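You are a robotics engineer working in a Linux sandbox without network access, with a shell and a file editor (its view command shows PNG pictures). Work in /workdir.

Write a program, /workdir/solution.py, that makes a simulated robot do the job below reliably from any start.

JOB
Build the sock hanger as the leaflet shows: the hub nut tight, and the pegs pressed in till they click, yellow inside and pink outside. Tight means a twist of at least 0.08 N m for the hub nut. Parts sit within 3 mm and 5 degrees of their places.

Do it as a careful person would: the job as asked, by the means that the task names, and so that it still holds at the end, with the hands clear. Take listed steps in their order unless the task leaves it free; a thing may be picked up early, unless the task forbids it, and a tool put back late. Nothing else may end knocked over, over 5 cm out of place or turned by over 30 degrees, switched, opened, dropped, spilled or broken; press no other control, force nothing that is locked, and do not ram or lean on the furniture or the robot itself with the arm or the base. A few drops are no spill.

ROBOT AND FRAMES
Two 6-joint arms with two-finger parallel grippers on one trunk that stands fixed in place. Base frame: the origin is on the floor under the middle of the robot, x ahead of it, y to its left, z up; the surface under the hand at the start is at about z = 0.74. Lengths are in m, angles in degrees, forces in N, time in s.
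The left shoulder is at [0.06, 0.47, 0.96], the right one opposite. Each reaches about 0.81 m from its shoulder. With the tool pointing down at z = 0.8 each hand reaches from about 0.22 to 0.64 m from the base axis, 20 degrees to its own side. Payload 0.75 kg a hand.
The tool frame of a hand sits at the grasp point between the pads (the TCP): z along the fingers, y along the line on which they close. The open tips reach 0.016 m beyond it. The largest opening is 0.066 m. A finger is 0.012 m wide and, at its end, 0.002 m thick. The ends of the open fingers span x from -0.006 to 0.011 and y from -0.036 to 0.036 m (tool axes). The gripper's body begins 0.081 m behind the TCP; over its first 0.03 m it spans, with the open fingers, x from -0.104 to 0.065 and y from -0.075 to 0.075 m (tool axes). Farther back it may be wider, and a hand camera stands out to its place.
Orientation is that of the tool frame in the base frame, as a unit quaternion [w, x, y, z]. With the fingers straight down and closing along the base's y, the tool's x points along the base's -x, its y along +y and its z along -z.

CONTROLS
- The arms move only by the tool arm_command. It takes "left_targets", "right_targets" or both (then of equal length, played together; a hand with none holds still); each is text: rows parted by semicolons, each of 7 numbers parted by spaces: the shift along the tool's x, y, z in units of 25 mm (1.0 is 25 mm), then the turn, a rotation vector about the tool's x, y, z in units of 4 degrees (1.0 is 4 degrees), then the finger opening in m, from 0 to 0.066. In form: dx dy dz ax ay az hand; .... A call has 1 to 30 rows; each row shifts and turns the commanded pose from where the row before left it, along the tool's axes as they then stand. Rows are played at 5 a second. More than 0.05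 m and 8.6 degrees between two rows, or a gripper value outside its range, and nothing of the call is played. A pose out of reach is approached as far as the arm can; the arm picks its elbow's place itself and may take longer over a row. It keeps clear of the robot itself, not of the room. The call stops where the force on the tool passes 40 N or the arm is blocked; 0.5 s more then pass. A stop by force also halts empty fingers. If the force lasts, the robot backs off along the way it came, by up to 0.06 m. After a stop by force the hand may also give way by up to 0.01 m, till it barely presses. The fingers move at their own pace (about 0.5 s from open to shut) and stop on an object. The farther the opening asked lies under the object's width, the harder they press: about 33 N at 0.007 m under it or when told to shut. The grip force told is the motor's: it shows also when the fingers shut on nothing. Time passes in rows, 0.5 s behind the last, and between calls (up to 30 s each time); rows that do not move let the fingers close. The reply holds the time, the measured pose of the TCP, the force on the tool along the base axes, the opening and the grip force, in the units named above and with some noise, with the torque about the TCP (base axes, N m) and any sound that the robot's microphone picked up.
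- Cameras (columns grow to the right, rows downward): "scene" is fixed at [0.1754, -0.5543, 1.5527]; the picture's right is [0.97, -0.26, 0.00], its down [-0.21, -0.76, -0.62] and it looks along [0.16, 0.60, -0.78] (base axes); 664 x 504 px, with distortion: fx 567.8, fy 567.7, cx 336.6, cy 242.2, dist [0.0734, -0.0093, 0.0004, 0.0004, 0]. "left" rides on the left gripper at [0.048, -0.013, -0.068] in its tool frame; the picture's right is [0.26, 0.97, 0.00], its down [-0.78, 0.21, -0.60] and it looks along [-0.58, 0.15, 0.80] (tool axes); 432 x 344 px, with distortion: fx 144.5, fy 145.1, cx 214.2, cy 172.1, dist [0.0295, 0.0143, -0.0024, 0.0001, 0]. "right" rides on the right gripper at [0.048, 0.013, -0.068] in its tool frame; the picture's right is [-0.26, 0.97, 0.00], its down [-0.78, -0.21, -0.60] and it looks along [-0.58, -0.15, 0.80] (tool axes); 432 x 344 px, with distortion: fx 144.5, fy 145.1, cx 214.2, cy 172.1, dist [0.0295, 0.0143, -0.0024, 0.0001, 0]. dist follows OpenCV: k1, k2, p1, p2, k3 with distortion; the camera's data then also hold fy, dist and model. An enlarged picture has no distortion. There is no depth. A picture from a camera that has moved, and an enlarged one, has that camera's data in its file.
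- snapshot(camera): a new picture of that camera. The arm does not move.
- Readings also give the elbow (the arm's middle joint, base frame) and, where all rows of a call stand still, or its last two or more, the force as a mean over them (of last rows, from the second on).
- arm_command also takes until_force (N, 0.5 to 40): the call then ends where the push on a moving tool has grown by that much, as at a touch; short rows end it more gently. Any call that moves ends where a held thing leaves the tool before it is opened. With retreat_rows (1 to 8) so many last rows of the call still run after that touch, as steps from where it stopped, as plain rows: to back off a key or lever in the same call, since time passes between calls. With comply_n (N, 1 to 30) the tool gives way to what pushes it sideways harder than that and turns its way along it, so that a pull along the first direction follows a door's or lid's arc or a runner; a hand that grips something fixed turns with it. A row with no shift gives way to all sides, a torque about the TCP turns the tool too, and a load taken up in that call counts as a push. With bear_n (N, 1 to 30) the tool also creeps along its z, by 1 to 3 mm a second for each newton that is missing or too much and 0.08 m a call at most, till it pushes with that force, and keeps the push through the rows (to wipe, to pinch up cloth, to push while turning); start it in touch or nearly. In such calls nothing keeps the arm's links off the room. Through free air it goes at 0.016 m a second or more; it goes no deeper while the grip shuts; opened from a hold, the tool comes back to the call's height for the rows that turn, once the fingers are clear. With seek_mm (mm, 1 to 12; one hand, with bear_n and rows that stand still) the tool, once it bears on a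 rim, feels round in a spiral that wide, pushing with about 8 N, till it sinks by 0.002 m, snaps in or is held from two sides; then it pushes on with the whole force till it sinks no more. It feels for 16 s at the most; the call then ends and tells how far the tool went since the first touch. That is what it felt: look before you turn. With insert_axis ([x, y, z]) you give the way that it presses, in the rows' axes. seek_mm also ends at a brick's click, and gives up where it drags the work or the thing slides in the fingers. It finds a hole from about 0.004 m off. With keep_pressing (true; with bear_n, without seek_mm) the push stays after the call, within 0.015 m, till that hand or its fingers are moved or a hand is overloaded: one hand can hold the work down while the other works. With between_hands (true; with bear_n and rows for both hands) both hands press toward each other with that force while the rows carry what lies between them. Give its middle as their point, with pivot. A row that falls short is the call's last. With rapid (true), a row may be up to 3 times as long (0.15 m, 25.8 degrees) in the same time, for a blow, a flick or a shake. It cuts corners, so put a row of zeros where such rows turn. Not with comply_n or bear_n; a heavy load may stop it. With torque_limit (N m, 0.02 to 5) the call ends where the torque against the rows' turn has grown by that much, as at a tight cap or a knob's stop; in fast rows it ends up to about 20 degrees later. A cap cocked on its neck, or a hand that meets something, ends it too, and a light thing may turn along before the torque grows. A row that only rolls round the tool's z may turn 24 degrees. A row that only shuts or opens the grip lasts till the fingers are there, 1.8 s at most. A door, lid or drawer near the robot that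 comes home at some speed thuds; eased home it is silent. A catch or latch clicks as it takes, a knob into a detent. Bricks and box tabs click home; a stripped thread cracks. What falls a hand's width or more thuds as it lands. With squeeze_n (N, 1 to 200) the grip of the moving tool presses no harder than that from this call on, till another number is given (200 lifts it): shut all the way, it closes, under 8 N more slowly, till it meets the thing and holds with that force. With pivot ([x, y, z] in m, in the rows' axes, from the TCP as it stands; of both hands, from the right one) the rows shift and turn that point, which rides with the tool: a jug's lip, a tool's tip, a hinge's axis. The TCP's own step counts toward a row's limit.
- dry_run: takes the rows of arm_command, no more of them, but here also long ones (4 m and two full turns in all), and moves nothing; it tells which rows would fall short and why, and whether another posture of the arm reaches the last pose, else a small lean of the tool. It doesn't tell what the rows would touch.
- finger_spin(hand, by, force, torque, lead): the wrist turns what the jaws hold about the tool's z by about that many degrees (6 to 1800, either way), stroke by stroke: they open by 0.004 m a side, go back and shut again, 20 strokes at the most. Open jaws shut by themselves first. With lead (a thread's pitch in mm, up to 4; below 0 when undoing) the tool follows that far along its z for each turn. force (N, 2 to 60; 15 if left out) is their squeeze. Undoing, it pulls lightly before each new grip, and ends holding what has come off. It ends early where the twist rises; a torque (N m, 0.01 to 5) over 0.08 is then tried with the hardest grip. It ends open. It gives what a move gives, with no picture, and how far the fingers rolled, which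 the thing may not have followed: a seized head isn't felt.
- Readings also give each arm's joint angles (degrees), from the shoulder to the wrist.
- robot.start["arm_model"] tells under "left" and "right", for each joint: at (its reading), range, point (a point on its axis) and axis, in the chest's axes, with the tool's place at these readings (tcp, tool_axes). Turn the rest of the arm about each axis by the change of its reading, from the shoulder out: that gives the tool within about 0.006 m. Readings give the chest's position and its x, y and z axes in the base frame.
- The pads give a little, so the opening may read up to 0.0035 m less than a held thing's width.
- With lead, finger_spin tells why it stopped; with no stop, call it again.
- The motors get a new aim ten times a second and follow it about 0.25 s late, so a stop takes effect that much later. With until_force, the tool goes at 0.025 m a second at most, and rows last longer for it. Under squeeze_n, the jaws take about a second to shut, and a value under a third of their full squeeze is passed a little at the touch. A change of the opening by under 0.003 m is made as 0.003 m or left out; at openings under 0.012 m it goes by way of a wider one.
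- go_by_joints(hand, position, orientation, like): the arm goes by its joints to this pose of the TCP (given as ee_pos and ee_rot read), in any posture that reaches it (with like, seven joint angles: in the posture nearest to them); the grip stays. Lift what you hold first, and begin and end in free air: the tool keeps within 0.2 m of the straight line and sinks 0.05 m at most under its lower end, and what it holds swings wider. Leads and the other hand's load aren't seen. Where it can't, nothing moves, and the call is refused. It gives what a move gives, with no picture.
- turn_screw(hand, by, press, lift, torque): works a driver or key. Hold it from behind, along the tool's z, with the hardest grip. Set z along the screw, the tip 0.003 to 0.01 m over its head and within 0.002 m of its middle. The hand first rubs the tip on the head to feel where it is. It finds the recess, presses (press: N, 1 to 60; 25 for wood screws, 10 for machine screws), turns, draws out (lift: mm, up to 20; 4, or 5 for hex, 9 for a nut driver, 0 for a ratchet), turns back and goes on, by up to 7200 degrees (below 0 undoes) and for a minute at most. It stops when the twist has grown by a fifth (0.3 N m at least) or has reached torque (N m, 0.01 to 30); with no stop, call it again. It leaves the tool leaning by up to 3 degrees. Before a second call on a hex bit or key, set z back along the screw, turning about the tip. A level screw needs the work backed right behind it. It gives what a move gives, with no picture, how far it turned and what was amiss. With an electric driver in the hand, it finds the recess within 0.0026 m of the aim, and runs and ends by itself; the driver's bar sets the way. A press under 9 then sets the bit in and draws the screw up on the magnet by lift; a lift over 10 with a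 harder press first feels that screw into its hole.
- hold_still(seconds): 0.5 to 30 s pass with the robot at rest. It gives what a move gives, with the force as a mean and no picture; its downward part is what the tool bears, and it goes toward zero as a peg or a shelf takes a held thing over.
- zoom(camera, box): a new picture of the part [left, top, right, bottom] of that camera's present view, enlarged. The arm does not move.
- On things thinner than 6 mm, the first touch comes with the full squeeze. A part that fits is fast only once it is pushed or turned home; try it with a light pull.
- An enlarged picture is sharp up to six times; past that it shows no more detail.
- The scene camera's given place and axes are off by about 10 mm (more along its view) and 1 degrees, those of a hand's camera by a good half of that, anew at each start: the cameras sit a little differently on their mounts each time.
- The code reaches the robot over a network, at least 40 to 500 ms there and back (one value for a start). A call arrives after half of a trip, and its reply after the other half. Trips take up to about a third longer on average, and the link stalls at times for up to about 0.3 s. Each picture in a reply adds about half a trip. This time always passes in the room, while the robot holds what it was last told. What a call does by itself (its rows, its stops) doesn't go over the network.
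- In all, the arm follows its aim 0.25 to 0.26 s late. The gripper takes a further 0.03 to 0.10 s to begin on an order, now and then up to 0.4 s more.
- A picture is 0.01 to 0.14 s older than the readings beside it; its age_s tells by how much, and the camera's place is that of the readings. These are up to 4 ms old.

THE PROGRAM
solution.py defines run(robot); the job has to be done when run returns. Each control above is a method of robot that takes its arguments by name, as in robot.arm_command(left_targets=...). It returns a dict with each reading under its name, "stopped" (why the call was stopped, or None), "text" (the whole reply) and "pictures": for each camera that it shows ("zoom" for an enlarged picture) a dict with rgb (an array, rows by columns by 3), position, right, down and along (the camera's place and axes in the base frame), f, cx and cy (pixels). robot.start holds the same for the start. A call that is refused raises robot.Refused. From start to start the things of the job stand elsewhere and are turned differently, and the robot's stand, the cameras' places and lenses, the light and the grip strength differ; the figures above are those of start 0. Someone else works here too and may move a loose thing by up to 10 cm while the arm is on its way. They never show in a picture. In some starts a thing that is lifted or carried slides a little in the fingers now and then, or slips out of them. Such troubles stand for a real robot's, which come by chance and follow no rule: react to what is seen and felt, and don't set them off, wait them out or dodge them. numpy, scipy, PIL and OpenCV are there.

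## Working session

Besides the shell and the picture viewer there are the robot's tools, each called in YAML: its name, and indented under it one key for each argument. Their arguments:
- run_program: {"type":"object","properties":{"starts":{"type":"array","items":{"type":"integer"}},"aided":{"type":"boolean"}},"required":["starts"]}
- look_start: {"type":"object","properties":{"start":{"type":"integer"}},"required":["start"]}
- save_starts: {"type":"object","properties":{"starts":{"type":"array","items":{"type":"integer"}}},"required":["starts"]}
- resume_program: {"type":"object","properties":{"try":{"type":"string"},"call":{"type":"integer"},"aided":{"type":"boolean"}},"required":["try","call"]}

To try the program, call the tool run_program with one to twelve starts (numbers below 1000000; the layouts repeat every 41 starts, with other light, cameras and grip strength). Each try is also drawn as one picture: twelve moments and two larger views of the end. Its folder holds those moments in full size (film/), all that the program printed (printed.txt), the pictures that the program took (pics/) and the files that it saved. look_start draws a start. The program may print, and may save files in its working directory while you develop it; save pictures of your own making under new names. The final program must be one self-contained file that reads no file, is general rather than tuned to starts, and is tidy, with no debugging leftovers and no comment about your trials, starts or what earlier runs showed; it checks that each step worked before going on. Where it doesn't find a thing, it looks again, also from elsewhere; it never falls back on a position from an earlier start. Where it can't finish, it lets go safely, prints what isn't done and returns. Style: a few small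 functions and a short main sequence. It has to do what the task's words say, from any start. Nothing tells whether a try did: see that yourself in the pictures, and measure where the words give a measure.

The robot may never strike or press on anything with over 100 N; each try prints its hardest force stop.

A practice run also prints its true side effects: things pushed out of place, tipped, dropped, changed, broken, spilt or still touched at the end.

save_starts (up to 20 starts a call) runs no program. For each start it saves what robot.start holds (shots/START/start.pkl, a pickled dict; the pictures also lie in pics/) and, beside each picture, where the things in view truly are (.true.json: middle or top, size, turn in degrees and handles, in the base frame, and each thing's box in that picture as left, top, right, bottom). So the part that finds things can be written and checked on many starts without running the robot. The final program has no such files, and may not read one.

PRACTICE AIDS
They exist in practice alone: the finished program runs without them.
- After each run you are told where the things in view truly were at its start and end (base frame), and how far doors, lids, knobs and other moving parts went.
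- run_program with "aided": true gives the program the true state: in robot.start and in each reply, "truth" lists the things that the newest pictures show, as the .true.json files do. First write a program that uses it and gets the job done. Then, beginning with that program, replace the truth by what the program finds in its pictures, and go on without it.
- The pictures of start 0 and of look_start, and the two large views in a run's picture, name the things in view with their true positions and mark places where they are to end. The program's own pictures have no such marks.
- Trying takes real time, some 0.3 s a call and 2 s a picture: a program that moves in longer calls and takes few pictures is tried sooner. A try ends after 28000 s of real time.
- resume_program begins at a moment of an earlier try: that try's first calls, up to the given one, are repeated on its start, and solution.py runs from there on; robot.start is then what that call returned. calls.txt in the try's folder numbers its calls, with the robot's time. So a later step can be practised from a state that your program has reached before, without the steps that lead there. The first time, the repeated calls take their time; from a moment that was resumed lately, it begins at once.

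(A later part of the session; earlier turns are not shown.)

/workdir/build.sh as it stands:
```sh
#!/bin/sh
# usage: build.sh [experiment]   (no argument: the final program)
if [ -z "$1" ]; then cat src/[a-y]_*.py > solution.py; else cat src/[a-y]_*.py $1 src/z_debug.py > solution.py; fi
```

```bash
cd /workdir; cat src/e_table.py src/f_handling.py
```

```text
# ---------------------------------------------------------------- the table

CELL = 5
GRID = np.stack(np.meshgrid(np.arange(150, 850, CELL), np.arange(-600, 700, CELL), [TABLE + 8], indexing='ij'), -1)[:, :, 0]


def smoothed(mask, operation, diameter):
    disc = cv2.getStructuringElement(cv2.MORPH_ELLIPSE, (diameter // CELL | 1,) * 2)
    return cv2.morphologyEx(np.pad(mask, 15).astype(np.uint8), operation, disc)[15:-15, 15:-15] > 0


def regions(mask):
    count, labels = cv2.connectedComponents(mask.astype(np.uint8))
    return [labels == k for k in range(1, count)]


def cheapest(cost):
    return GRID[np.unravel_index(cost.argmin(), cost.shape)]


def cell_of(T):
    return tuple(((T[:2, 3] - GRID[0, 0, :2]) / CELL).round().astype(int).clip(0, np.array(GRID.shape[:2]) - 1))


class Table:
    """The two hands and what they know of the table: its free top, the patches of colour on it, and the things."""

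    def __init__(self, robot):
        self.hands = self.left, self.right = Hand(robot, 'left'), Hand(robot, 'right')
        self.hanger, self.board, self.nut = Hanger(), Board(), Nut()
        self.patches, self.wood, self.room = [], {}, None

    def park(self, hand):
        rest = pose(290, 450 * hand.sign, 1000, 180)
        if norm((hand.at() - rest)[:3, 3]) > 50:
            hand.travel(rest, 150)

    def use(self, hand):
        for other in self.hands:
            if other is not hand:
                self.park(other)
        return hand

    def survey(self, hands, shift=0):
        """Charts the table from three places a hand."""
        self.patches = []
        for hand in hands:
            self.wood[hand] = np.zeros(GRID.shape[:2], bool)
            self.use(hand).gap = 0 if hand.held else 66
            for x, y, lean in ((320, 260, -14), (350, 210, 10), (400, 170, 30)):
                hand.travel(pose(x, (y + shift) * hand.sign, 1030, 180 - 15 * hand.sign, (0, -lean, 0)))
                self.wood[hand] |= self.chart(hand.look())

    def chart(self, picture):
        """Notes the patches of colour that lie on the table top, and returns where bare wood shows."""
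        wood = smoothed(picture.sample(~np.any(list(picture.masks.values()), 0), GRID) > .5, cv2.MORPH_OPEN, 15)
        top = smoothed(wood, cv2.MORPH_CLOSE, 125)
        for colour, height in (('white', 0), ('teal', 0), ('peg', 45)):
            coloured = picture.sample(picture.masks[colour], GRID + (0, 0, height)) > .5
            self.patches += [(colour, GRID[region]) for region in regions(top & coloured) if region.sum() > 30]
        return wood

    def cells(self, colour):
        """The patches of this colour, but for the drawings on the leaflet."""
        return [cells for c, cells in self.patches if c == colour and np.median(self.left.leaflet.query(cells[:, :2])[0]) > 5]

    def find_leaflet(self, top):
        """Tells the hands where the leaflet stands: it makes the largest notch in the far side of the table top."""
        top = binary_fill_holes(max(regions(top), key=np.sum)).astype(np.uint8)
        notches = cv2.fillConvexPoly(top.copy(), cv2.convexHull(cv2.findNonZero(top)), 1) - top
        notches = smoothed(notches * (GRID[..., 0] > STAND + 200), cv2.MORPH_OPEN, 35)
        leaflet = max(regions(notches), key=np.sum, default=notches)
        for hand in self.hands:
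            hand.leaflet = cKDTree(np.vstack([GRID[leaflet][:, :2], (9e3, 0)]))
        return leaflet

    def measure_room(self):
        """How far each cell is from the leaflet, the robot's stand and the sides of the area that the parts lie in."""
        wood = np.any(list(self.wood.values()), 0)
        parts = np.vstack([self.plate(), self.hanger.outline(), self.nut.outline()])
        leaflet = self.find_leaflet(wood | (gap_to(GRID, parts) < 12))
        parts = np.vstack([parts, self.loose_arms()])
        low, high = parts.min(0) - 55, parts.max(0) + 55
        top = smoothed(wood, cv2.MORPH_CLOSE, 125) & (GRID[..., :2] > low[:2]).all(2) & (GRID[..., 1] < high[1])
        self.room = gap_to(GRID, GRID[leaflet | ~top & (gap_to(GRID, parts) > 15)])

    def pegs(self, but=None):
        things = [thing for thing in (self.board, self.hanger) if thing is not but]
        return np.reshape([thing.where(peg)[:3, 3] for thing in things for peg in thing.pegs()], (-1, 3))

    def plate(self):
        return carried(self.board.pose, [(x, y, 0) for x in range(-72, 73, 12) for y in range(-91, 92, 13)])

    def loose_arms(self):
        """The teal cells that do not belong to the hanger."""
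        patches = [cells[gap_to(cells, self.hanger.spokes()) > 26] for cells in self.cells('teal')]
        return np.vstack([cells for cells in patches if len(cells) > 30] + [np.zeros((0, 3))])

    def clutter(self, thing):
        """Points of all that is in the way of this thing, but for the loose arms."""
        loose = [self.hanger] + [self.nut] * (self.hanger.handle.shape is not NUT)
        return np.vstack([self.plate()] + [other.outline() for other in loose if other is not thing])

    def headroom(self, thing, start, goal):
        """How high the thing has to be carried on its way."""
        radius = thing.radius()
        corners = np.array([T[:3, 3] for T in self.left.skirt(start, goal, max(90, radius))])
        way = np.linspace(corners[:-1], corners[1:], 30).reshape(-1, 3)
        if gap_to(way, self.pegs(thing)).min() < max(radius + 12, 120) or way[:, 0].min() - radius < STAND - 85:
            return 115
        return 48 if gap_to(way, np.vstack([self.clutter(thing), self.loose_arms()])).min() < radius + 5 else 14

    def crowding(self, thing, radius):
        """For each cell: the cost of having less room than this round the thing."""
        room = np.minimum(self.room, gap_to(GRID, self.clutter(thing)))
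        return 3 * (radius - room).clip(0) + .1 * (radius + 30 - room).clip(0)

    def spots(self, thing, cost, beside=np.zeros((0, 3))):
        """For many turns of the thing: the cheapest place, with its cost, at which it and the points beside it lie clear."""
        arms, outline, spots = self.loose_arms(), thing.outline(), []
        if isinstance(thing, Arm):
            arms = arms[gap_to(arms, outline) > 25]
        outline = np.vstack([carried(inv(thing.pose), outline), beside])
        gap = gap_to(GRID, np.vstack([self.clutter(thing), arms]))
        touching = (20 * (20 - gap).clip(0) + (40 - gap).clip(0)).astype(np.float32)
        for turn in turns(10):
            footprint = np.zeros((71, 71), np.uint8)
            footprint[tuple((carried(turn, outline)[:, :2].T / CELL + 35.5).astype(int))] = 1
            total = cost + cv2.dilate(touching, footprint)
            spots.append((total.min(), pose(*cheapest(total)[:2], thing.pose[2, 3]) @ turn))
        return spots

    def candidates(self, thing):
        """The places of the patches that may be the thing, the most likely first."""
        patches = self.cells(thing.colour)
        if thing is self.board and patches:
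            patches = [np.vstack(patches)] + patches
        if thing is self.nut:
            patches = [cells for cells in patches if gap_to(cells, self.hanger.outline()).mean() > 22]
        patches.sort(key=lambda cells: abs(np.log(len(cells) * CELL ** 2 / thing.area)))
        return [pose(*np.median(cells, 0)[:2], TABLE) for cells in patches]

    def inspect(self, thing, place, hand=None):
        """Goes to look for the thing round this place."""
        if hand is None or hand.distance(place[:3, 3]) > 760:
            hand = min(self.hands, key=lambda hand: hand.distance(place[:3, 3]))
        before, thing.pose = thing.pose, place
        self.use(hand).gap = 0 if hand.held else 66
        for _ in range(3):
            place = thing.pose
            hand.travel(hand.viewpoint(place, 150 + 8 * min(len(thing.parts) - 1, 8)))
            found = thing.search(hand)
            if norm((thing.pose - place)[:2, 3]) < 45:
                break
        thing.pose, thing.seen_by = (thing.pose, hand) if found else (before, None)
        return found

    def find(self, thing, hand=None, afresh=False):
        """Makes sure of the thing's place, as this hand sees it, and clears the way for that hand."""
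        if afresh or not thing.seen_by or hand not in (thing.seen_by, None):
            self.locate(thing, hand)
        if hand:
            self.use(hand)

    def locate(self, thing, hand):
        """Looks where the thing was last, then wherever a fresh survey suggests."""
        if thing.pose is not None and self.inspect(thing, thing.pose, hand):
            return
        for shift in (0, -70, 70):
            if thing.pose is not None or shift:
                self.survey(self.hands, shift)
            tried = np.zeros((0, 3))
            for place in self.candidates(thing):
                if len(tried) < 4 and gap_to(place[:3, 3], tried) > 50:
                    tried = np.vstack([tried, place[:3, 3]])
                    if self.inspect(thing, place, hand):
                        return
        raise Trouble(f'the {thing.name} is not to be seen')


# ---------------------------------------------------------------- handling

# How a kind of part is taken: the fingers' opening before and after, the height that clears it, the grips,
# the leans that may be added to them, and the force with which it is pressed in.
Hold = namedtuple('Hold', 'opening width hover grips leans push', defaults=((0,), 0))
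Plan = namedtuple('Plan', 'hand start grip goal')

AROUND, FLIPS = range(0, 360, 20), turns(180)
LEANS = (0, 8, 16, 24, 32, 40, 46, -10, -20, -30, -40)
PITCHES = [pose(lean=(0, pitch, 0)) for pitch in (0, 7, -7, 14, -14, 21, -21, 28, -28, 35, -35, 42, -42)]
ARM_GRIPS = [pose(x, 0, 3.5, yaw) for x in (38, 75) for yaw in (180, 0)]
HOLDS = {**{shape: Hold(30, 14.7 if roll % 180 else 10.9, 22, ARM_GRIPS, LEANS) for shape, roll in ROLLS.items()},
         HUB: Hold(30, 10.2, 20, [pose(0, 0, 19.5, yaw) for yaw in AROUND], LEANS),
         NUT: Hold(49, 29.7, 20, [pose(0, 0, 9, yaw) for yaw in AROUND], LEANS),
         **{peg: Hold(30, 10.9, 60, [pose(0, 0, 10, 180) @ pitch for pitch in PITCHES], push=28) for peg in PEGS.values()}}
TOPS = {**dict.fromkeys(ROLLS, [(x, 0, 15.5) for x in (0, 55, 110)]), HUB: ring(37, 15.6, n=6), NUT: ring(27, 4, n=8)}


def effort(hand, T, opening, pegs):
    """0 for an easy pose of the hand, more for an awkward one, and infinite if it is out of reach or collides."""
    stretch, body = hand.stretch(T), carried(T, BODY)
    if stretch > 592 or body[:, 2].min() < TABLE + 15:
        return np.inf
    jaws = carried(T, np.vstack([finger(side * opening / 2, (0, 25, 50, 75)) for side in (1., -1.)]))
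    body_gap, jaws_gap = (gap_to(points[points[:, 2] < TABLE + 84], pegs).min(initial=99) for points in (body, jaws))
    leaflet_gap = hand.leaflet.query(body[:, :2] - np.outer(body[:, 2] - TABLE, (LEAFLET_SLOPE, 0)))[0].min()
    if body_gap < 22 or jaws_gap < 5 or leaflet_gap < 10 or jaws[:, 0].min() < STAND - 80:
        return np.inf
    roll, cramped = abs(hand.roll(T)), max(0, STAND - 40 - jaws[:, 0].min(), 240 - hand.distance(T[:3, 3]))
    tight = max(0, 16 - jaws_gap, 30 - body_gap, 20 - leaflet_gap)
    return max(0, stretch - 552) ** 2 / 25 + 3 * max(0, roll - 165) + roll / 100 + 2 * (cramped + tight)


def plan(table, hands, hold, starts, goals, limits=(999, 999), moved=None):
    """The easiest way to take a part at one of the starts and move it to one of the goals, each given with its cost.

    The limits are those of the effort at both ends. The plan's grip is the hand's pose in the part's frame.
    """
    def reachable(hand, T):
        key = hand, *six(T).round()
        if key not in verdicts and len(verdicts) < 80:
            verdicts[key] = table.use(hand).can_reach(T, hold.opening)
        return verdicts.get(key)

    options, verdicts, pegs = [], {}, (table.pegs(), table.pegs(moved))
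    for hand, (i, start), grip, lean in itertools.product(hands, enumerate(starts), hold.grips, hold.leans):
        T = hand.leaned(start @ grip @ pose(z=6), lean) @ pose(z=-6)
        T, aslant = raised(T, hold.opening / 2 * abs(T[2, 1])), abs(T[2, 1])
        first = effort(hand, T, hold.opening, pegs[0]) if aslant * max(40, hold.opening + hold.width) < 16 else np.inf
        if moved and moved.hinders(carried(T, [(0, side * (hold.opening / 2 + 2), 0) for side in (1, -1)])):
            first += 26
        for k, (cost, goal) in enumerate(goals if first < limits[0] else ()):
            last = effort(hand, goal @ inv(start) @ T, hold.opening, pegs[1])
            if last < limits[1]:
                options.append((cost + first + last + 60 * aslant + norm(lean_of(T)), Plan(hand, i, inv(start) @ T, k)))
    for _, choice in sorted(options, key=lambda option: option[0]):
        hand, goal = choice.hand, goals[choice.goal][1] @ choice.grip
        if reachable(hand, starts[choice.start] @ choice.grip) and reachable(hand, hand.strained(hold.push, goal)):
            return choice
    return None


def hover(hand, thing, part, grip, height):
    """Comes down on the grip, which is given in the part's frame, and looks twice on the way."""
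    def goal(height):
        return raised(thing.upright(part) @ grip, height)

    hand.travel(goal(height + 35))
    if thing.refit(hand, hand.look(thing.outline(45, part)), 20, give=thing.give):
        hand.land(goal(height))
        if thing.focus(hand, hand.look(thing.outline(30, part)), part, 6):
            return hand.land(goal(0), rise=height)
    raise Trouble(f'the {thing.name} is not where it was')


def approach(hand, thing, part, grip):
    """Brings the open fingers down round the part and shuts them."""
    hold = HOLDS[part.shape]
    hand.gap = hold.opening
    hover(hand, thing, part, grip, hold.hover)
    hand.grip(0)
    if abs(hand.width() - hold.width) > 3.5:
        hand.let_go(hold.hover + 20)
        raise Trouble(f'the fingers missed the {thing.name}')


def take(hand, thing, part, grip, height):
    approach(hand, thing, part, grip)
    hand.held = Part(part.shape, inv(grip), GRIPPED)
    hand.origin, hand.span, thing.seen_by = thing.upright(part), thing.radius(), None
    hand.held.place = inv(hand.at()) @ hand.origin
    hand.lift(height)
    check_held(hand)


def check_held(hand):
    if abs(hand.width() - HOLDS[hand.held.shape].width) > 3.5:
        hand.held = None
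        raise Trouble('a part slipped out of the fingers')


def set_down(hand, goal, height):
    """Carries the held part at this height and lowers it till it meets the table."""
    goal = goal @ inv(hand.held.home)
    hand.travel(raised(goal, min(height, 25)), goal[2, 3] + height - TABLE)
    check_held(hand)
    for depth in range(0, 21, 4):
        hand.move(raised(goal, -depth), step=4)
        if hand.at()[2, 3] > goal[2, 3] - depth + 3:
            return


def put(hand, goal, height=100):
    set_down(hand, pose(*goal[:2, 3], hand.origin[2, 3], yaw_of(goal)), height)
    hand.let_go(40)


def drag(table, hands, thing, part):
    """Slides a thing that cannot be gripped to an easier place, with the tips of the shut fingers pressed on its top."""
    away = norm(GRID - thing.pose[:3, 3], axis=2)
    cost = np.minimum(*(hand.toil(GRID, 35) for hand in table.hands)) + table.crowding(thing, 45) + 4 * (away - 70).clip(0)
    spots = [spot for _, spot in table.spots(thing, 3 * cost)]
    spot = min(spots, key=lambda spot: abs(wrap(yaw_of(spot) - yaw_of(thing.pose))))
    shift, start = pose(*(spot - thing.pose)[:2, 3]), thing.where(part)
    hold = Hold(0, 0, 22, [pose(*top, yaw) for top in TOPS[part.shape] for yaw in range(0, 360, 30)], LEANS)
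    choice = plan(table, hands, hold, [start], [(0, shift @ start)], moved=thing)
    if not choice:
        raise Trouble(f'the {thing.name} is out of reach')
    hand = choice.hand
    table.find(thing, hand)
    hand.gap = 0
    hover(hand, thing, part, choice.grip, hold.hover)
    hand.press(hand.load() + 6)
    hand.move(shift @ hand.at(), step=5)
    hand.lift(40)
    thing.pose, thing.seen_by = shift @ thing.pose, None


def bring(table, thing, part, spots):
    """Moves the thing to one of the spots or, if neither hand can, between the hands, from where the other one can."""
    free = [hand for hand in table.hands if not hand.held]
    between = np.maximum(*(hand.toil(GRID) for hand in table.hands)) + table.crowding(thing, thing.radius())
    for spots in (spots, table.spots(thing, between)):
        goals = [(cost, spot @ part.place) for cost, spot in spots if cost < min(cost for cost, _ in spots) + 40]
        choice = plan(table, free, HOLDS[part.shape], [thing.where(part)], goals, (35, 60), thing)
        if choice:
            table.find(thing, choice.hand)
            goal = goals[choice.goal][1]
            height = table.headroom(thing, thing.pose, goal)
            take(choice.hand, thing, part, choice.grip, min(height, 45))
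            put(choice.hand, goal, height)
            thing.pose = goal @ inv(part.place)
            return
    drag(table, free, thing, part)


def compare(hand, hanger, part):
    """The held part's offset from its seat, from one picture of both."""
    check_held(hand)
    toward = pose(*hanger.where(part)[:3, 3], yaw_of(hand.at()))
    picture = hand.look(carried(toward, box(-45, 75, 55, 0, 20)))
    hand.find_held(picture)
    if not hanger.focus(hand, picture, part):
        raise Trouble('the hanger is not where it was')
    return six(inv(hanger.where(part)) @ hand.at() @ hand.held.place)[:3]


def insert(hand, hanger, part, contact, clear=125):
    """Lowers the held part till it has entered its seat, which it first meets at the height of contact."""
    def goal(height):
        return raised(level(hanger.where(part)), contact + height) @ inv(hand.held.place)

    for shift in [(0, 0, 0)] * 2 + list(ring(1, 0, n=4)):
        hand.travel(goal(45), clear)
        check_held(hand)
        picture = hand.look(hanger.outline(30))
        if not (hanger.refit(hand, picture, 25, give=FREE) or hanger.focus(hand, picture, part, 25)):
            raise Trouble('the hanger is not where it was')
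        compare(hand, hanger, part)
        hand.land(goal(12))
        compare(hand, hanger, part)
        hand.land(pose(*shift) @ goal(-4), rise=22)
        offset = compare(hand, hanger, part)
        for sunk, aside in ((2.5, 2), (2, 1.2), (2, 1.2)):
            if offset[2] > contact - sunk and norm(offset[:2]) < aside:
                hand.press(hand.load() + 4)
                offset = compare(hand, hanger, part)
        if offset[2] < contact - 2 and norm(offset[:2]) < 3.5:
            return offset[2]
        hand.lift(14)
    raise Trouble('a part does not go into its seat')


def leave(table, hand, part):
    """Lets go of the held part, and counts it to the hanger unless a fresh look shows its seat empty."""
    hanger = table.hanger
    hand.let_go(HOLDS[part.shape].hover + 20)
    hanger.parts.append(part)
    table.find(hanger, hand, afresh=True)
    if part.match < .3 and not part.fast:
        hanger.parts.remove(part)
        raise Trouble('a part did not stay in its seat')
```

```bash
cd /workdir; cat src/g_job.py; cat src/z_debug.py
```

```text
# ---------------------------------------------------------------- the job

TIPPED = 52


def persist(step, table, *arguments, tries=8):
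    """Repeats a step that runs into trouble, until so many tries have added no part to the hanger."""
    setbacks = []
    while True:
        try:
            if setbacks:
                start_over(table)
            return step(table, *arguments)
        except Trouble as trouble:
            setbacks.append(len(table.hanger.parts))
            if setbacks.count(setbacks[-1]) == tries:
                raise
            print(f'{trouble}; trying again')


def start_over(table):
    """Doubts all places, and puts back what is held unless it is a peg."""
    for thing in (table.hanger, table.board, table.nut):
        thing.seen_by = None
    for hand in table.hands:
        if hand.held:
            hand.lift(50)
            if hand.held.shape.colour not in PEGS:
                put(hand, hand.origin)


def look_round(table):
    """Finds the cameras' places, the hands' tilt, the parts and the free room."""
    for hand in table.hands:
        for y in (200, 330, 80):
            table.use(hand).travel(pose(340, y * hand.sign, 960, 180))
            if hand.find_fingers():
                break
        else:
            raise Trouble(f'the {hand.side} camera does not show its fingers')
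    table.survey(table.hands[::-1])
    table.find(table.hanger, table.left)
    table.find(table.board, table.right)
    table.survey(table.hands[::-1])
    table.find(table.nut)
    table.measure_room()


def place_hub(table):
    """Brings the hub to where the left hand reaches all its pins and the arms have room."""
    def roll(T):
        return max(abs(hand.roll(T @ seat @ ARM_GRIPS[0])) for seat in hanger.free_seats())

    hand, hanger = table.left, table.hanger
    for moves in range(4):
        table.find(hanger, hand if hand.distance(hanger.pose[:3, 3]) < 600 else None)
        table.survey([hand])
        cost = 2 * hand.toil(GRID, 65) + table.crowding(hanger, 160)
        spots = table.spots(hanger, cost + .1 * (160 - gap_to(GRID, table.loose_arms())).clip(0))
        spots = [spot for spot in spots if roll(spot[1]) < 160]
        gain = cost[cell_of(hanger.pose)] - cost[cell_of(min(spots, key=lambda spot: spot[0])[1])]
        if moves == 3 or (gain < (90 if hanger.arms or moves else 50) and roll(hanger.pose) < 168):
            return
        bring(table, hanger, hanger.handle, spots)


def fetch(table, thing, grips, goals):
    """Takes the thing with the left hand from straight above, after bringing it nearer if need be.

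    Returns the number of the goal that this grip suits best.
    """
    hand, part = table.left, thing.parts[0]
    for _ in range(5):
        hold = HOLDS[part.shape]._replace(grips=grips, leans=[0])
        choice = plan(table, [hand], hold, [thing.where(part)], goals, (25, 999), thing)
        if choice:
            table.find(thing, hand)
            take(hand, thing, part, choice.grip, 45)
            return choice.goal
        cost = 2 * hand.toil(GRID, 35) + table.crowding(thing, 65) + .05 * norm(GRID - thing.pose[:3, 3], axis=2)
        bring(table, thing, part, [spot for spot in table.spots(thing, cost) if abs(hand.roll(spot[1])) > 40])
        table.find(thing, hand)
    raise Trouble(f'the {thing.name} does not get within reach')


def find_arm(table):
    """A loose arm: first those that lie in the hanger's way, then those that are easiest to reach."""
    arm = Arm(table.hanger)
    for shift in (0, -70, 70):
        if shift:
            table.survey(table.hands[::-1], shift)
        cells = table.loose_arms()
        for _ in range(4):
            if len(cells):
                away = norm(cells[:, :2] - table.hanger.pose[:2, 3], axis=1).clip(0, 170)
                cost = away + .05 * table.left.distance(cells) + .5 * (STAND + 40 - cells[:, 0]).clip(0)
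                around = norm(cells - cells[cost.argmin()], axis=1) < 70
                if table.inspect(arm, pose(*cells[around].mean(0)[:2], TABLE), table.left):
                    return arm
                cells = cells[~around]
    raise Trouble('no loose arm is to be seen')


def roll_over(table, arm):
    """Stands an arm that lies on its side or back on an edge, and wipes it off the fingers: it tips a quarter turn."""
    hand, part, side = table.left, arm.parts[0], arm.parts[0].shape
    way = -np.sign(ROLLS[side])
    under_hand = np.array([(x, -y * way, 0) for x in range(-85, 86, 10) for y in range(0, 151, 10)])
    cost = (abs(hand.distance(GRID) - 560) - 60).clip(0) + (STAND + 130 - GRID[..., 0]).clip(0) + table.crowding(arm, 70)
    spots = [(cost, spot) for cost, spot in table.spots(arm, cost, under_hand)
             if abs(wrap(yaw_of(spot) + 90 * way - hand.bearing(spot))) < 65]
    goals = [(cost, spot @ part.home @ pose(z=9, lean=(TIPPED * way, 0, 0))) for cost, spot in spots]
    goal = goals[fetch(table, arm, [raised(grip, 5.5) for grip in ARM_GRIPS], goals)][1]
    if part.shape is not side:
        raise Trouble('the arm lies otherwise than it seemed')
    set_down(hand, goal, 115)
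    hand.unload()
    hand.grip(hand.width() + 5)
    hand.held = None
    hand.move(pose(*30 * goal[:2, 2]) @ hand.at(), step=2)
    hand.lift(60)


def seat_arm(table):
    hand, hanger = table.left, table.hanger
    place_hub(table)
    arm, others, seats = find_arm(table), table.loose_arms(), hanger.free_seats()
    if arm.parts[0].shape is ARM:
        others = others[gap_to(others, carried(arm.where(arm.parts[0]), SPINE)) > 30]
        goals = [(5 * max(0, 40 - gap_to(carried(hanger.pose @ seat, SPINE), others).min()), hanger.pose @ seat) for seat in seats]
        part = Part(ARM, seats[fetch(table, arm, ARM_GRIPS[:1], goals)], SWINGS)
    else:
        roll_over(table, arm)
    if arm.parts[0].shape is not ARM:
        raise Trouble('an arm was not lying on its feet')
    height = insert(hand, hanger, part, 10.2, 8 + table.headroom(arm, arm.pose, hanger.pose))
    hand.move(raised(hand.at(), -1.5 - height), step=2.5)
    if compare(hand, hanger, part)[2] > 2.5:
        raise Trouble('the arm does not go down on its pin')
    leave(table, hand, part)


def seat_arms(table):
    while table.hanger.free_seats():
        seat_arm(table)


def screw(hand, angle, force, **options):
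    """Turns the held nut clockwise while pressing on it. False if the turn was stopped."""
    n = int(np.ceil(angle / 22.5))
    return hand.play([np.zeros(6)] * 4 + [np.r_[np.zeros(5), angle / n]] * n, bear_n=force, **options)


def start_nut(table):
    """Sets the nut on the post, where its thread catches."""
    hand, hanger = table.left, table.hanger
    if hanger.handle.shape is NUT:
        return
    table.find(hanger, hand)
    table.find(table.nut)
    table.patches = []
    grips = [grip @ ON_AXIS for grip in HOLDS[NUT].grips]
    fetch(table, table.nut, grips, [(0, hanger.pose @ pose(0, 0, NUT_HOME, yaw)) for yaw in AROUND])
    yaw = hand.bearing(hanger.pose) + 180 - yaw_of(hanger.pose @ inv(hand.held.home))
    part = Part(NUT, pose(0, 0, NUT_HOME, yaw), SCREWED)
    clear = 8 + table.headroom(table.nut, table.nut.pose, hanger.pose)
    part.place = raised(part.home, insert(hand, hanger, part, 13.7, clear))
    screw(hand, 150, 8)
    leave(table, hand, part)


def tighten_nut(table):
    """Screws the nut down until the hanger, pressed hard on the table, turns along with it."""
    hand, hanger = table.left, table.hanger
    nut = hanger.handle
    for _ in range(16):
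        table.find(hanger, hand)
        yaw = hand.bearing(hanger.pose) + 180 + 150 - yaw_of(hanger.where(nut))
        approach(hand, hanger, nut, pose(yaw=yaw) @ HOLDS[NUT].grips[0] @ ON_AXIS)
        before, height = yaw_of(hanger.pose), nut.place[2, 3] - NUT_HOME
        turned = screw(hand, 300, 14, torque_limit=.12)
        hand.let_go(30)
        table.find(hanger, hand, afresh=True)
        if height < 1.2 and (not turned or abs(wrap(yaw_of(hanger.pose) - before)) > 25):
            nut.give, nut.place = None, nut.home
            return
    raise Trouble('the nut does not get tight')


def choose_site(table):
    """The hand that is to set most of the pegs, and the place near it where the hanger can be turned round."""
    options = []
    for hand in table.hands:
        cost = 3 * table.crowding(table.hanger, 160) + 3 * (table.left.distance(GRID) - 630).clip(0)
        cost += 2 * np.minimum(*(either.toil(GRID) for either in table.hands))
        cost += .5 * hand.toil(GRID, 110) + 3 * (hand.distance(GRID) - 630).clip(0)
        options.append((cost.min() + 5 * max(0, hand.distance(table.pegs()).max() - 600), hand, cheapest(cost)))
    return min(options, key=lambda option: option[0])[1:]


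def turn_hanger(table, hand, site, colour, starts, hold):
    """Sets the hanger down at the site, turned so that pegs taken at these starts get easily into its empty holes."""
    def holes(spot):
        return [spot @ arm.home @ HOLES[colour] for arm in hanger.free_arms(colour)]

    def cost(spot):
        pegs = np.vstack([table.pegs(hanger), carried(spot @ inv(hanger.pose), table.pegs(table.board))])
        taking = [min(effort(hand, start @ grip, hold.opening, pegs) for start in starts) + norm(lean_of(grip)) / 2
                  for grip in hold.grips]
        setting = [[effort(hand, hand.strained(10, hole @ grip), hold.opening, pegs) for grip in hold.grips] for hole in holes(spot)]
        totals = np.add(taking, setting).min(1)
        return 2 * totals.clip(0, 40).sum() + min(totals.min(), 200)

    def works(spot):
        before, hanger.pose = hanger.pose, spot
        choice = plan(table, [hand], hold, starts, [(0, hole) for hole in holes(spot)])
        hanger.pose = before
        return bool(choice)

    hanger = table.hanger
    spots = [pose(*site[:2], hanger.pose[2, 3]) @ turn for turn in turns(10)]
    spots = sorted((spot for spot in spots if norm(six(inv(hanger.pose) @ spot)[[0, 1, 5]]) > 20), key=cost)[:18]
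    bring(table, hanger, hanger.handle, [(cost(spot) + 200 * (not works(spot)), spot) for spot in spots])


def swivel_peg(table, main, peg):
    """The other hand turns a far peg in its slot, so that the main hand can reach it by leaning along its length."""
    board, hand, hold = table.board, next(hand for hand in table.hands if hand is not main), HOLDS[peg.shape]
    start, grips = level(board.where(peg)), [flip @ grip for flip in FLIPS for grip in hold.grips]
    turn = pose(yaw=wrap(main.bearing(start) + 20 - yaw_of(start), 180))
    choice = plan(table, [hand], hold._replace(grips=grips, push=0), [start], [(0, start @ turn)], (20, 20))
    if choice and abs(yaw_of(turn)) > 10:
        table.find(board, hand)
        approach(hand, board, peg, choice.grip)
        hand.move(hand.at() @ inv(choice.grip) @ turn @ choice.grip)
        hand.let_go(80)
        peg.home, peg.place = peg.home @ turn, peg.place @ turn
        table.find(board, main)


def fetch_peg(table, main, site, colour):
    """Takes a peg of this colour with a grip that suits one of the empty holes. Returns the hand that holds it."""
    hanger, board, hold = table.hanger, table.board, HOLDS[PEGS[colour]]
    if not board.pegs([colour]):
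        raise Trouble(f'no {colour} peg is left in the board')
    for limit in (0, 40, 80, 999):
        table.find(hanger)
        table.find(board)
        pegs = [(peg, flip) for peg in board.pegs([colour]) for flip in FLIPS]
        starts = [level(board.where(peg)) @ flip for peg, flip in pegs]
        goals = [(0, hanger.where(arm) @ HOLES[colour]) for arm in hanger.free_arms(colour)]
        choice = (plan(table, table.hands, hold._replace(grips=hold.grips[:7]), starts, goals, (20, 20))
                  or plan(table, [main], hold, starts, goals, (999, limit)))
        if choice:
            hand, (peg, flip) = choice.hand, pegs[choice.start]
            table.find(hanger, hand)
            table.find(board, hand)
            peg.home, peg.place = peg.home @ flip, peg.place @ flip
            take(hand, board, peg, choice.grip, 85)
            board.parts.remove(peg)
            board.seen_by = hand
            return hand
        stretches = [min(main.stretch(start @ grip) for grip in hold.grips) for start in starts]
        if limit == 0 and min(stretches) > 575:
            swivel_peg(table, main, pegs[np.argmin(stretches)][0])
        else:
            turn_hanger(table, main, site, colour, starts, hold)
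    raise Trouble(f'no {colour} peg and hole are within reach')


def set_peg(table, main, site, colour):
    hanger = table.hanger
    hand = next((hand for hand in table.hands if hand.held), None) or fetch_peg(table, main, site, colour)
    parts = [Part(PEGS[colour], HOLES[colour], SNAPPED, arm) for arm in hanger.free_arms(colour)]
    hold = HOLDS[PEGS[colour]]._replace(grips=[inv(hand.held.home)])
    table.find(hanger, hand)
    start = hand.at() @ hand.held.home
    choice = plan(table, [hand], hold, [start], [(0, hanger.where(part)) for part in parts])
    if not choice:
        turn_hanger(table, hand, site, colour, [start], hold)
        raise Trouble(f'no hole for the {colour} peg is within reach')
    part, hand.clicked = parts[choice.goal], False
    insert(hand, hanger, part, 9.8)
    for _ in range(3):
        hand.press(36)
        part.fast = hand.clicked or compare(hand, hanger, part)[2] < 1
        if part.fast:
            break
        hand.unload()
    leave(table, hand, part)


def set_pegs(table, main, site, colour):
    while table.hanger.free_arms(colour):
        set_peg(table, main, site, colour)


def place_hanger(table):
    """Brings the hanger to where the left hand reaches the ends of all its arms."""
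    hanger = table.hanger
    cost = table.left.toil(GRID, 140) + table.crowding(hanger, 160)
    for _ in range(3):
        table.find(hanger)
        if cost[cell_of(hanger.pose)] > cost.min() + 30:
            bring(table, hanger, hanger.handle, table.spots(hanger, cost))


def nudge(table, arm, angle):
    """Turns an arm by nearly closing the fingers round the place to which its pink peg is to come."""
    hanger, start = table.hanger, table.hanger.where(arm)
    grips = [pose(yaw=angle) @ raised(HOLES['pink'], 16) @ flip @ pitch for flip in FLIPS for pitch in PITCHES]
    choice = plan(table, table.hands, Hold(60, 14, 50, grips), [start], [(0, start)])
    if not choice:
        raise Trouble('an arm that has swung aside is out of reach')
    hand = choice.hand
    table.find(hanger, hand)
    hand.gap = 60
    hover(hand, hanger, arm, choice.grip, 50)
    hand.grip(14)
    hand.grip(36)
    hand.lift(70)
    table.find(hanger, hand, afresh=True)


def align_arms(table):
    """Brings each arm that has swung aside back to the middle of its slot. A push that falls short is made longer."""
    hanger, beyond = table.hanger, np.full(6, .8)
    place_hanger(table)
    table.find(hanger, table.left)
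    for pushes in range(20):
        swings = hanger.swings()
        k = abs(swings).argmax()
        if abs(swings[k]) < .9 + pushes / 30:
            return
        nudge(table, hanger.arms[k], np.clip(-swings[k] - np.sign(swings[k]) * beyond[k], -9, 9))
        if abs(swings[k]) < 5:
            beyond[k] = np.clip(beyond[k] + .7 * np.sign(swings[k]) * hanger.swings()[k], 0, 3)
    raise Trouble('the arms do not stay in line')


def check_pegs(table):
    loose = [peg for peg in table.hanger.pegs() if not peg.fast or peg.match < .2]
    if loose:
        raise Trouble(f'{len(loose)} of the pegs did not click or do not show in their holes')


def withdraw(table):
    for hand in table.hands:
        try:
            if hand.held:
                hand.lift(50)
                put(hand, hand.origin)
            table.park(hand)
        except Trouble as trouble:
            print(f'The {hand.side} hand did not withdraw: {trouble}.')


def run(robot):
    table = Table(robot)
    try:
        persist(look_round, table, tries=2)
        persist(seat_arms, table)
        persist(start_nut, table)
        persist(tighten_nut, table)
        hand, site = choose_site(table)
        persist(set_pegs, table, hand, site, 'yellow')
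        persist(set_pegs, table, hand, site, 'pink')
        persist(align_arms, table, tries=2)
        check_pegs(table)
    except Trouble as trouble:
        print(f'Not finished: {trouble}.')
    withdraw(table)


# ================================================================ development only
import pickle, time
np.set_printoptions(precision=1, suppress=True, linewidth=220)
FILM = []
def draw(picture, items, tag=''):
    im = picture.rgb.copy(); view = inv(picture.eye); items = [(m, view @ T, c) for m, T, c in items]
    for k, (m, T, c) in enumerate(items):
        X = carried(T, m.points[m.visible(T, [(a, b) for j, (a, b, _) in enumerate(items) if j != k])])
        for u in picture.pixels(X[X[:, 2] > 10]): cv2.circle(im, tuple(int(round(a * 16)) for a in u.clip(-2e3, 2e3)), 10, c, -1, cv2.LINE_AA, 4)
    im = cv2.resize(im, (432, 344)); cv2.putText(im, '%d %s' % (len(FILM), tag), (3, 14), 0, .5, (0, 0, 255), 1); FILM.append(cv2.imencode('.jpg', im, [1, 92])[1])
def savefilm():
    for k in range(0, len(FILM), 20):
        o = [cv2.imdecode(a, 1) for a in FILM[k:k + 20]]; o += [o[0] * 0] * (-len(o) % 4); cv2.imwrite('f%02d.jpg' % (k // 20), np.vstack([np.hstack(o[i:i + 4]) for i in range(0, len(o), 4)])[:, :, ::-1])
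_pinit = Picture.__init__
def _p(self, data, eye, wood): _pinit(self, data, eye, wood); self.rgb = data['rgb']; self.data = data
Picture.__init__ = _p
_fit = fit
def fit(picture, parts, guesses, blockers=(), *a, **kw):
    T, q = _fit(picture, parts, guesses, blockers, *a, **kw)
    draw(picture, [(p.shape, T @ p.in_model(), (255, 0, 0)) for p in parts] + [(m, P, (0, 0, 255)) for m, P in blockers], 'q%.2f t%.0f' % (q, Hand.reply['clock']))
    return T, q
PICS = []
_look = Hand.look
def _lk(self, points=None):
    p = _look(self, points); d = p.data
    PICS.append(dict(d, rgb=cv2.imencode('.jpg', d['rgb'], [1, 95])[1], eye=p.eye, at=self.at(), gap=self.width(), side=self.side, wood=self.wood, frame=len(FILM), truth=truth(), clock=Hand.reply['clock']))
    T = frame(Rotation.from_quat(np.roll(self.read('ee_rot'), -1)).as_matrix(), 1000 * self.read('ee_pos'))
    e = carried(inv(T), 1000 * np.array(d['position'])) - [48, -13 * self.sign, -68]
    e = e - self.__dict__.setdefault("e0", e)
    if norm(e) > 2.5: print('   MOVING', len(FILM), e)
    return p
Hand.look = _lk
_play = Hand.play
def _pl(self, rows, **kw):
    ok = _play(self, rows, **kw)
    extra = [l for l in Hand.reply['text'].split('\n') if not l.startswith(('left_', 'right_', 'clock', 'chest', 'left joints', 'right joints', 'truth', 'stops so'))]
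    if extra: print('   >>', Hand.reply['clock'], extra)
    return ok
Hand.play = _pl
def state(h, tag=''):
    print(tag, 't', Hand.reply['clock'], 'at', h.at()[:3, 3], 'yaw %.1f' % yaw_of(h.at()), lean_of(h.at())[:2], 'F', h.read('contact_force'), 'M', h.read('ft_torque') * 100, 'gap %.1f' % h.width())
def truth(name=''):
    return [(t['name'], np.array(t['centre']) * 1000, t['yaw'], t['tilt']) for t in Hand.reply.get('truth') or [] if name in t['name']]
_run = run
class Capped(Exception): pass
CAP = globals().get('CAP', 5200)
class Counted:
    def __init__(s, robot): s.__dict__['r'] = robot
    def __setattr__(s, k, v): setattr(s.r, k, v)
    def __getattr__(s, k):
        v = getattr(s.r, k)
        if k in ('start', 'Refused'): return v
        def g(**kw):
            NCALL[0] += 1
            if Hand.reply and Hand.reply['clock'] > CAP: raise Capped
            return v(**kw)
        return g
def run(robot):
    import sys, io
    t = time.process_time(); robot = Counted(robot); out, sys.stdout = sys.stdout, open('log.txt', 'w')
    if 'left' not in robot.start.get('pictures', {}) or 'right' not in robot.start.get('pictures', {}):
        a, b = robot.snapshot(camera='left'), robot.snapshot(camera='right'); robot.start = {**robot.start, **b, 'pictures': {**a['pictures'], **b['pictures']}}
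    try: _run(robot)
    except Capped: print('CAPPED')
    finally:
        savefilm(); pickle.dump(PICS, open('pics.pkl', 'wb')); pickle.dump(STATES, open('states.pkl', 'wb'))
        if truth('hanger'): pickle.dump(Hand.reply['truth'], open('truth.pkl', 'wb'))
        print('cpu %.0f' % (time.process_time() - t), 'frames', len(FILM), 'pictures', len(PICS)); sys.stdout.close(); sys.stdout = out
        print(''.join([l for l in open('log.txt') if not l.startswith((' ', '==', 'tilts'))][-12:]))
```

```bash
cd /workdir; cat dev/log.py; cat dev/res.py; cat dev/e20.py; cat dev/ed.py; cat runs/042*/log.txt | cut -c1-200
```

```text
def _wrap(name, after=None):
    f = globals()[name]
    def g(*a, **k):
        r = f(*a, **k)
        if after: print(' ', name, 'f%d t%.0f' % (len(FILM), Hand.reply['clock']), *after(r, *a))
        return r
    globals()[name] = g
_wrap('compare', lambda r, h, H, *a: (r, 'q%.2f %.2f' % (h.held.match, H.match), 'F%.0f' % h.load(), six(inv(h.held.home) @ h.held.place)[[0, 2, 4]]))
_wrap('take', lambda r, h, th, p, g, ht: (h.side, th.name, th.where(p)[:3, 3], 'q%.2f gap %.1f' % (th.match, h.width()), 'lean %.0f' % norm(lean_of(g)), six(inv(h.held.home) @ h.held.place)[:3]))
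_wrap('put', lambda r, h, g, ht=100: (g[:3, 3], round(yaw_of(g)), 'height', ht))
_wrap('drag', lambda r, t, hs, th, p: (th.name, th.pose[:3, 3]))
_wrap('nudge', lambda r, t, arm, a: (t.hanger.arms.index(arm), '%.1f' % a, t.hanger.swings()))
_wrap('leave', lambda r, t, h, p: ('q%.2f part %.2f' % (t.hanger.match, p.match), p.shape.colour, h.clicked, six(inv(p.home) @ p.place)))
_wrap('screw', lambda r, h, a, f: (r, a, 'roll %.0f' % h.roll(h.at()), 'z %.1f' % h.at()[2, 3], h.read('ft_torque')[2] * 100))
_wrap('swivel_peg', lambda r, t, h, p: (yaw_of(p.home),))
_wrap('roll_over', lambda r, t, a: (truth('arm'),))
_wrap('set_down', lambda r, h, g, ht: (six(inv(g) @ h.at() @ h.held.home), 'F%.0f' % h.load()))
_wrap('choose_site', lambda r, t: (r[0].side, r[1]))
_wrap('hover', lambda r, h, th, p, g, ht: (h.side, th.name, 'q%.2f' % th.match, 'lean %.0f' % norm(lean_of(g)), 'stretch %.0f' % h.stretch(h.at()), 'off', six(inv(level(th.where(p)) @ g) @ h.at())[:3], *([g[:3, 3], th.swings()] if ht == 50 else [])))
_st = Hand.straighten
def _s(self, T):
    if norm(lean_of(T)) > 2.5: print('   tilt', self.side, 'f%d' % len(FILM), lean_of(T)[:2], six(frame(self.tilt, [0, 0, 0]))[3:5])
    return _st(self, T)
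Hand.straighten = _s
def _save(name):
    f = globals()[name]
    def g(table, *a):
        hs = [dict((k, v) for k, v in h.__dict__.items() if k != 'robot') for h in table.hands]
        STATES.append((name, NCALL[0], pack(table), a and (a[0].side, a[1], a[2]))); print('==', name, 'call', NCALL[0], 't%.0f' % Hand.reply['clock'])
        return f(table, *a)
    globals()[name] = g
STATES, NCALL = [], [0]
def _shapes(): return dict(hub=HUB, arm=ARM, nut=NUT, plate=PLATE, **PEGS)
def pack(table):
    name = {id(v): k for k, v in _shapes().items()}
    def parts(t): return [(name[id(p.shape)], p.home.copy(), p.give, t.parts.index(p.parent) if p.parent else None, p.place.copy()) for p in t.parts]
    return dict(hands=[dict(camera=h.camera, tilt=h.tilt, wood=h.wood, gap=h.gap, leaflet=h.leaflet) for h in table.hands], room=table.room, patches=list(table.patches),
                things=[(t.pose, parts(t)) for t in (table.hanger, table.board, table.nut)])
def unpack(robot, d):
    table = Table(robot); table.room, table.patches = d['room'], d['patches']
    for h, v in zip(table.hands, d['hands']): h.__dict__.update(v)
    for t, (T, parts) in zip((table.hanger, table.board, table.nut), d['things']):
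        t.pose, t.parts = T, []
        for n, home, give, parent, place in parts:
            if n in HOLES and parent is not None: home, give, place = HOLES[n], SNAPPED, place if norm((place - HOLES[n])[:3, 3]) < 3 else HOLES[n]
            if n == 'arm': home = min(SEATS, key=lambda s: norm(s - home))
            t.parts.append(Part(_shapes()[n], home, give, None if parent is None else t.parts[parent])); t.parts[-1].place = place; t.parts[-1].fast = True
    return table
for _n in ('seat_arm', 'start_nut', 'tighten_nut', 'set_peg', 'align_arms'): _save(_n)
_ins = Table.inspect
def _i(self, thing, place, hand=None):
    r = _ins(self, thing, place, hand)
    print(' inspect', thing.name, 'f%d t%.0f' % (len(FILM), Hand.reply['clock']), place[:2, 3], r, 'q%.2f' % thing.match, *((thing.seen_by.side, thing.pose[:3, 3], round(yaw_of(thing.pose))) if r else ()), thing.swings() if thing.name == 'hub' and thing.arms else (ROLLS[thing.parts[0].shape], lean_of(thing.pose)[:2], len(thing.neighbours)) if thing.name == 'arm' and r else '')
    return r
Table.inspect = _i
_mr = Table.measure_room
def _m(self):
    _mr(self); im = np.dstack([self.room.clip(0, 200).astype(np.uint8)] * 3)
    for c, v in (('white', (255, 0, 0)), ('teal', (0, 255, 255)), ('peg', (255, 255, 0))):
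        for cells in self.cells(c): i = ((cells[:, :2] - GRID[0, 0, :2]) / CELL).astype(int); im[i[:, 0], i[:, 1]] = v
    FILM.append(cv2.imencode('.jpg', cv2.resize(im[::-1, ::-1], (432, 344), interpolation=0))[1]); print('tilts', [np.degrees(Rotation.from_matrix(h.tilt).as_rotvec()) for h in self.hands])
Table.measure_room = _m
_plan = plan
def plan(table, hands, hold, starts, goals, *a, **k):
    n, t0 = NCALL[0], time.process_time(); r = _plan(table, hands, hold, starts, goals, *a, **k)
    if not r or NCALL[0] - n > 4: print('   plan', r and r.hand.side, 'calls', NCALL[0] - n, 'cpu %.1f' % (time.process_time() - t0), starts[0][:2, 3], *a[:1])
    return r
_sk = Hand.skirt
def _k(self, a, b, r):
    w = _sk(self, a, b, r)
    if len(w) > 2: print('   skirt', self.side, round(r), *[T[:2, 3] for T in w])
    return w
Hand.skirt = _k
#!/usr/bin/env python
"""res.py RUN CALL [experiment file]: builds a solution that goes on from the state saved at that call"""
import sys, glob, pickle, base64, zlib, os
run=f'/workdir/runs/{sys.argv[1]}'
S=pickle.load(open(run+'/states.pkl','rb')); name,call,d,a=[s for s in S if s[1]==int(sys.argv[2])][0]
code=f'''
import pickle, base64, zlib
SAVED = pickle.loads(zlib.decompress(base64.b64decode({base64.b64encode(zlib.compress(pickle.dumps((name,d,a))))!r})))
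NCALL[0] = {call}
'''
code+=open(sys.argv[3]).read() if len(sys.argv)>3 else '''
def run(robot):
    name, d, a = SAVED; table = unpack(robot, d); hanger = table.hanger
    try:
        persist(seat_arms, table); persist(start_nut, table)
        if name in ('seat_arm', 'start_nut', 'tighten_nut'): persist(tighten_nut, table)
        hand, site = choose_site(table)
        if a and a[1].ndim == 1: hand, site = getattr(table, a[0]), a[1]
        for colour in HOLES: persist(set_pegs, table, hand, site, colour)
        persist(align_arms, table, tries=2); check_pegs(table)
    except Trouble as trouble: print(f'Not finished: {trouble}.')
    withdraw(table)
'''
open('/workdir/dev/tmp.py','w').write(open('/workdir/dev/log.py').read()+code); os.system('cd /workdir && ./build.sh dev/tmp.py'); print(os.path.basename(run), name, call)
def run(robot):
    name, d, a = SAVED; table = unpack(robot, d)
    try: persist(seat_arms, table, tries=5)
    except Trouble as trouble: print(f'Not finished: {trouble}.')
    print(truth('arm'))
    withdraw(table)
def sub(f, a, b, n=1):
    f='/workdir/src/'+f; s=open(f).read(); assert a in s, (f,a); open(f,'w').write(s.replace(a,b,n))
def swap(f, start, end, new):
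    """replace from 'start' up to (not including) 'end'"""
    f='/workdir/src/'+f; s=open(f).read(); a=s.index(start); b=s.index(end,a+1) if end else len(s); open(f,'w').write(s[:a]+new+s[b:])
== seat_arm call 594 t907
 inspect hub f3 t918 [440.6 239.9] True q0.79 left [441.2 239.8 740.5] -163 [ 2.5  1.2  0.8 -0.1 -0.8]
 inspect arm f13 t936 [380.3 234.5] True q0.78 left [359.3 222.  752. ] -138 (180, array([0., 0.]), 41)
  hover f15 t950 left arm q0.73 lean 0 stretch 401 off [-0.7  0.9  0.4]
  take f15 t959 left arm [397.  260.1 751.9] q0.73 gap 10.7 lean 0 [ 0.7 -1.3 -0.1]
  set_down f15 t973 [-0.5 10.4 -7.6 -0.3  0.3 -0.3] F7
  roll_over f15 t984 [('hanger arm', array([415., 317., 748.]), 108.0, 0), ('hanger arm', array([520., 216., 748.]), -15.0, 0), ('hanger arm', array([354., -50., 749.]), 85.0, 90), ('hanger arm', arra
an arm was not lying on its feet; trying again
== seat_arm call 642 t984
 inspect hub f18 t993 [441.2 239.8] True q0.82 left [441.  239.8 740.8] -163 [ 2.6  1.2  0.8 -0.2 -0.8]
 inspect arm f20 t1009 [362.8 -23.6] False q0.45 
 inspect arm f22 t1013 [359.9 -86.5] False q0.46 
 inspect arm f24 t1050 [359.  -17.4] False q0.46 
 inspect arm f26 t1054 [355.8 -79. ] False q0.50 
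 inspect arm f28 t1089 [359.1 -19.3] False q0.54 
 inspect arm f30 t1093 [356.3 -80.3] False q0.48 
no loose arm is to be seen; trying again
== seat_arm call 714 t1093
 inspect hub f33 t1102 [441.  239.8] True q0.82 left [441.1 239.8 740.7] -163 [ 2.6  1.2  0.7 -0.1 -0.8]
 inspect arm f35 t1118 [362.3 -18.2] False q0.47 
 inspect arm f37 t1122 [358.6 -81.1] False q0.45 
 inspect arm f39 t1159 [358.5 -18.2] False q0.49 
 inspect arm f41 t1163 [355.1 -78.8] False q0.47 
 inspect arm f43 t1197 [358.9 -16. ] False q0.50 
 inspect arm f45 t1201 [356.  -77.6] False q0.47 
no loose arm is to be seen; trying again
== seat_arm call 786 t1201
 inspect hub f48 t1211 [441.1 239.8] True q0.82 left [440.9 240.  740.4] -163 [ 2.6  1.2  0.8 -0.1 -0.8]
 inspect arm f50 t1227 [362.5 -19.3] False q0.50 
 inspect arm f52 t1231 [358.5 -83.5] False q0.49 
 inspect arm f54 t1268 [358.4 -17.3] False q0.46 
 inspect arm f56 t1272 [355.  -78.4] False q0.43 
 inspect arm f58 t1306 [359.  -16.5] False q0.49 
 inspect arm f60 t1310 [355.9 -77.9] False q0.47 
no loose arm is to be seen; trying again
== seat_arm call 858 t1310
 inspect hub f63 t1319 [440.9 240. ] True q0.82 left [441.1 239.8 740.6] -163 [ 2.6  1.2  0.9 -0.2 -0.8]
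 inspect arm f65 t1335 [362.9 -24.1] False q0.49 
 inspect arm f67 t1339 [360.4 -86. ] False q0.48 
 inspect arm f69 t1376 [358.6 -19. ] False q0.47 
 inspect arm f71 t1379 [355.4 -80.3] False q0.48 
 inspect arm f73 t1413 [359.2 -17. ] False q0.51 
 inspect arm f75 t1417 [356.5 -78.1] False q0.49 
Not finished: no loose arm is to be seen.
[('hanger arm', array([415., 317., 748.]), 108.0, 0), ('hanger arm', array([520., 216., 748.]), -15.0, 0), ('hanger arm', array([354., -50., 749.]), 85.0, 90), ('hanger arm', array([381., 178., 748.])
cpu 35 frames 75 pictures 101
```

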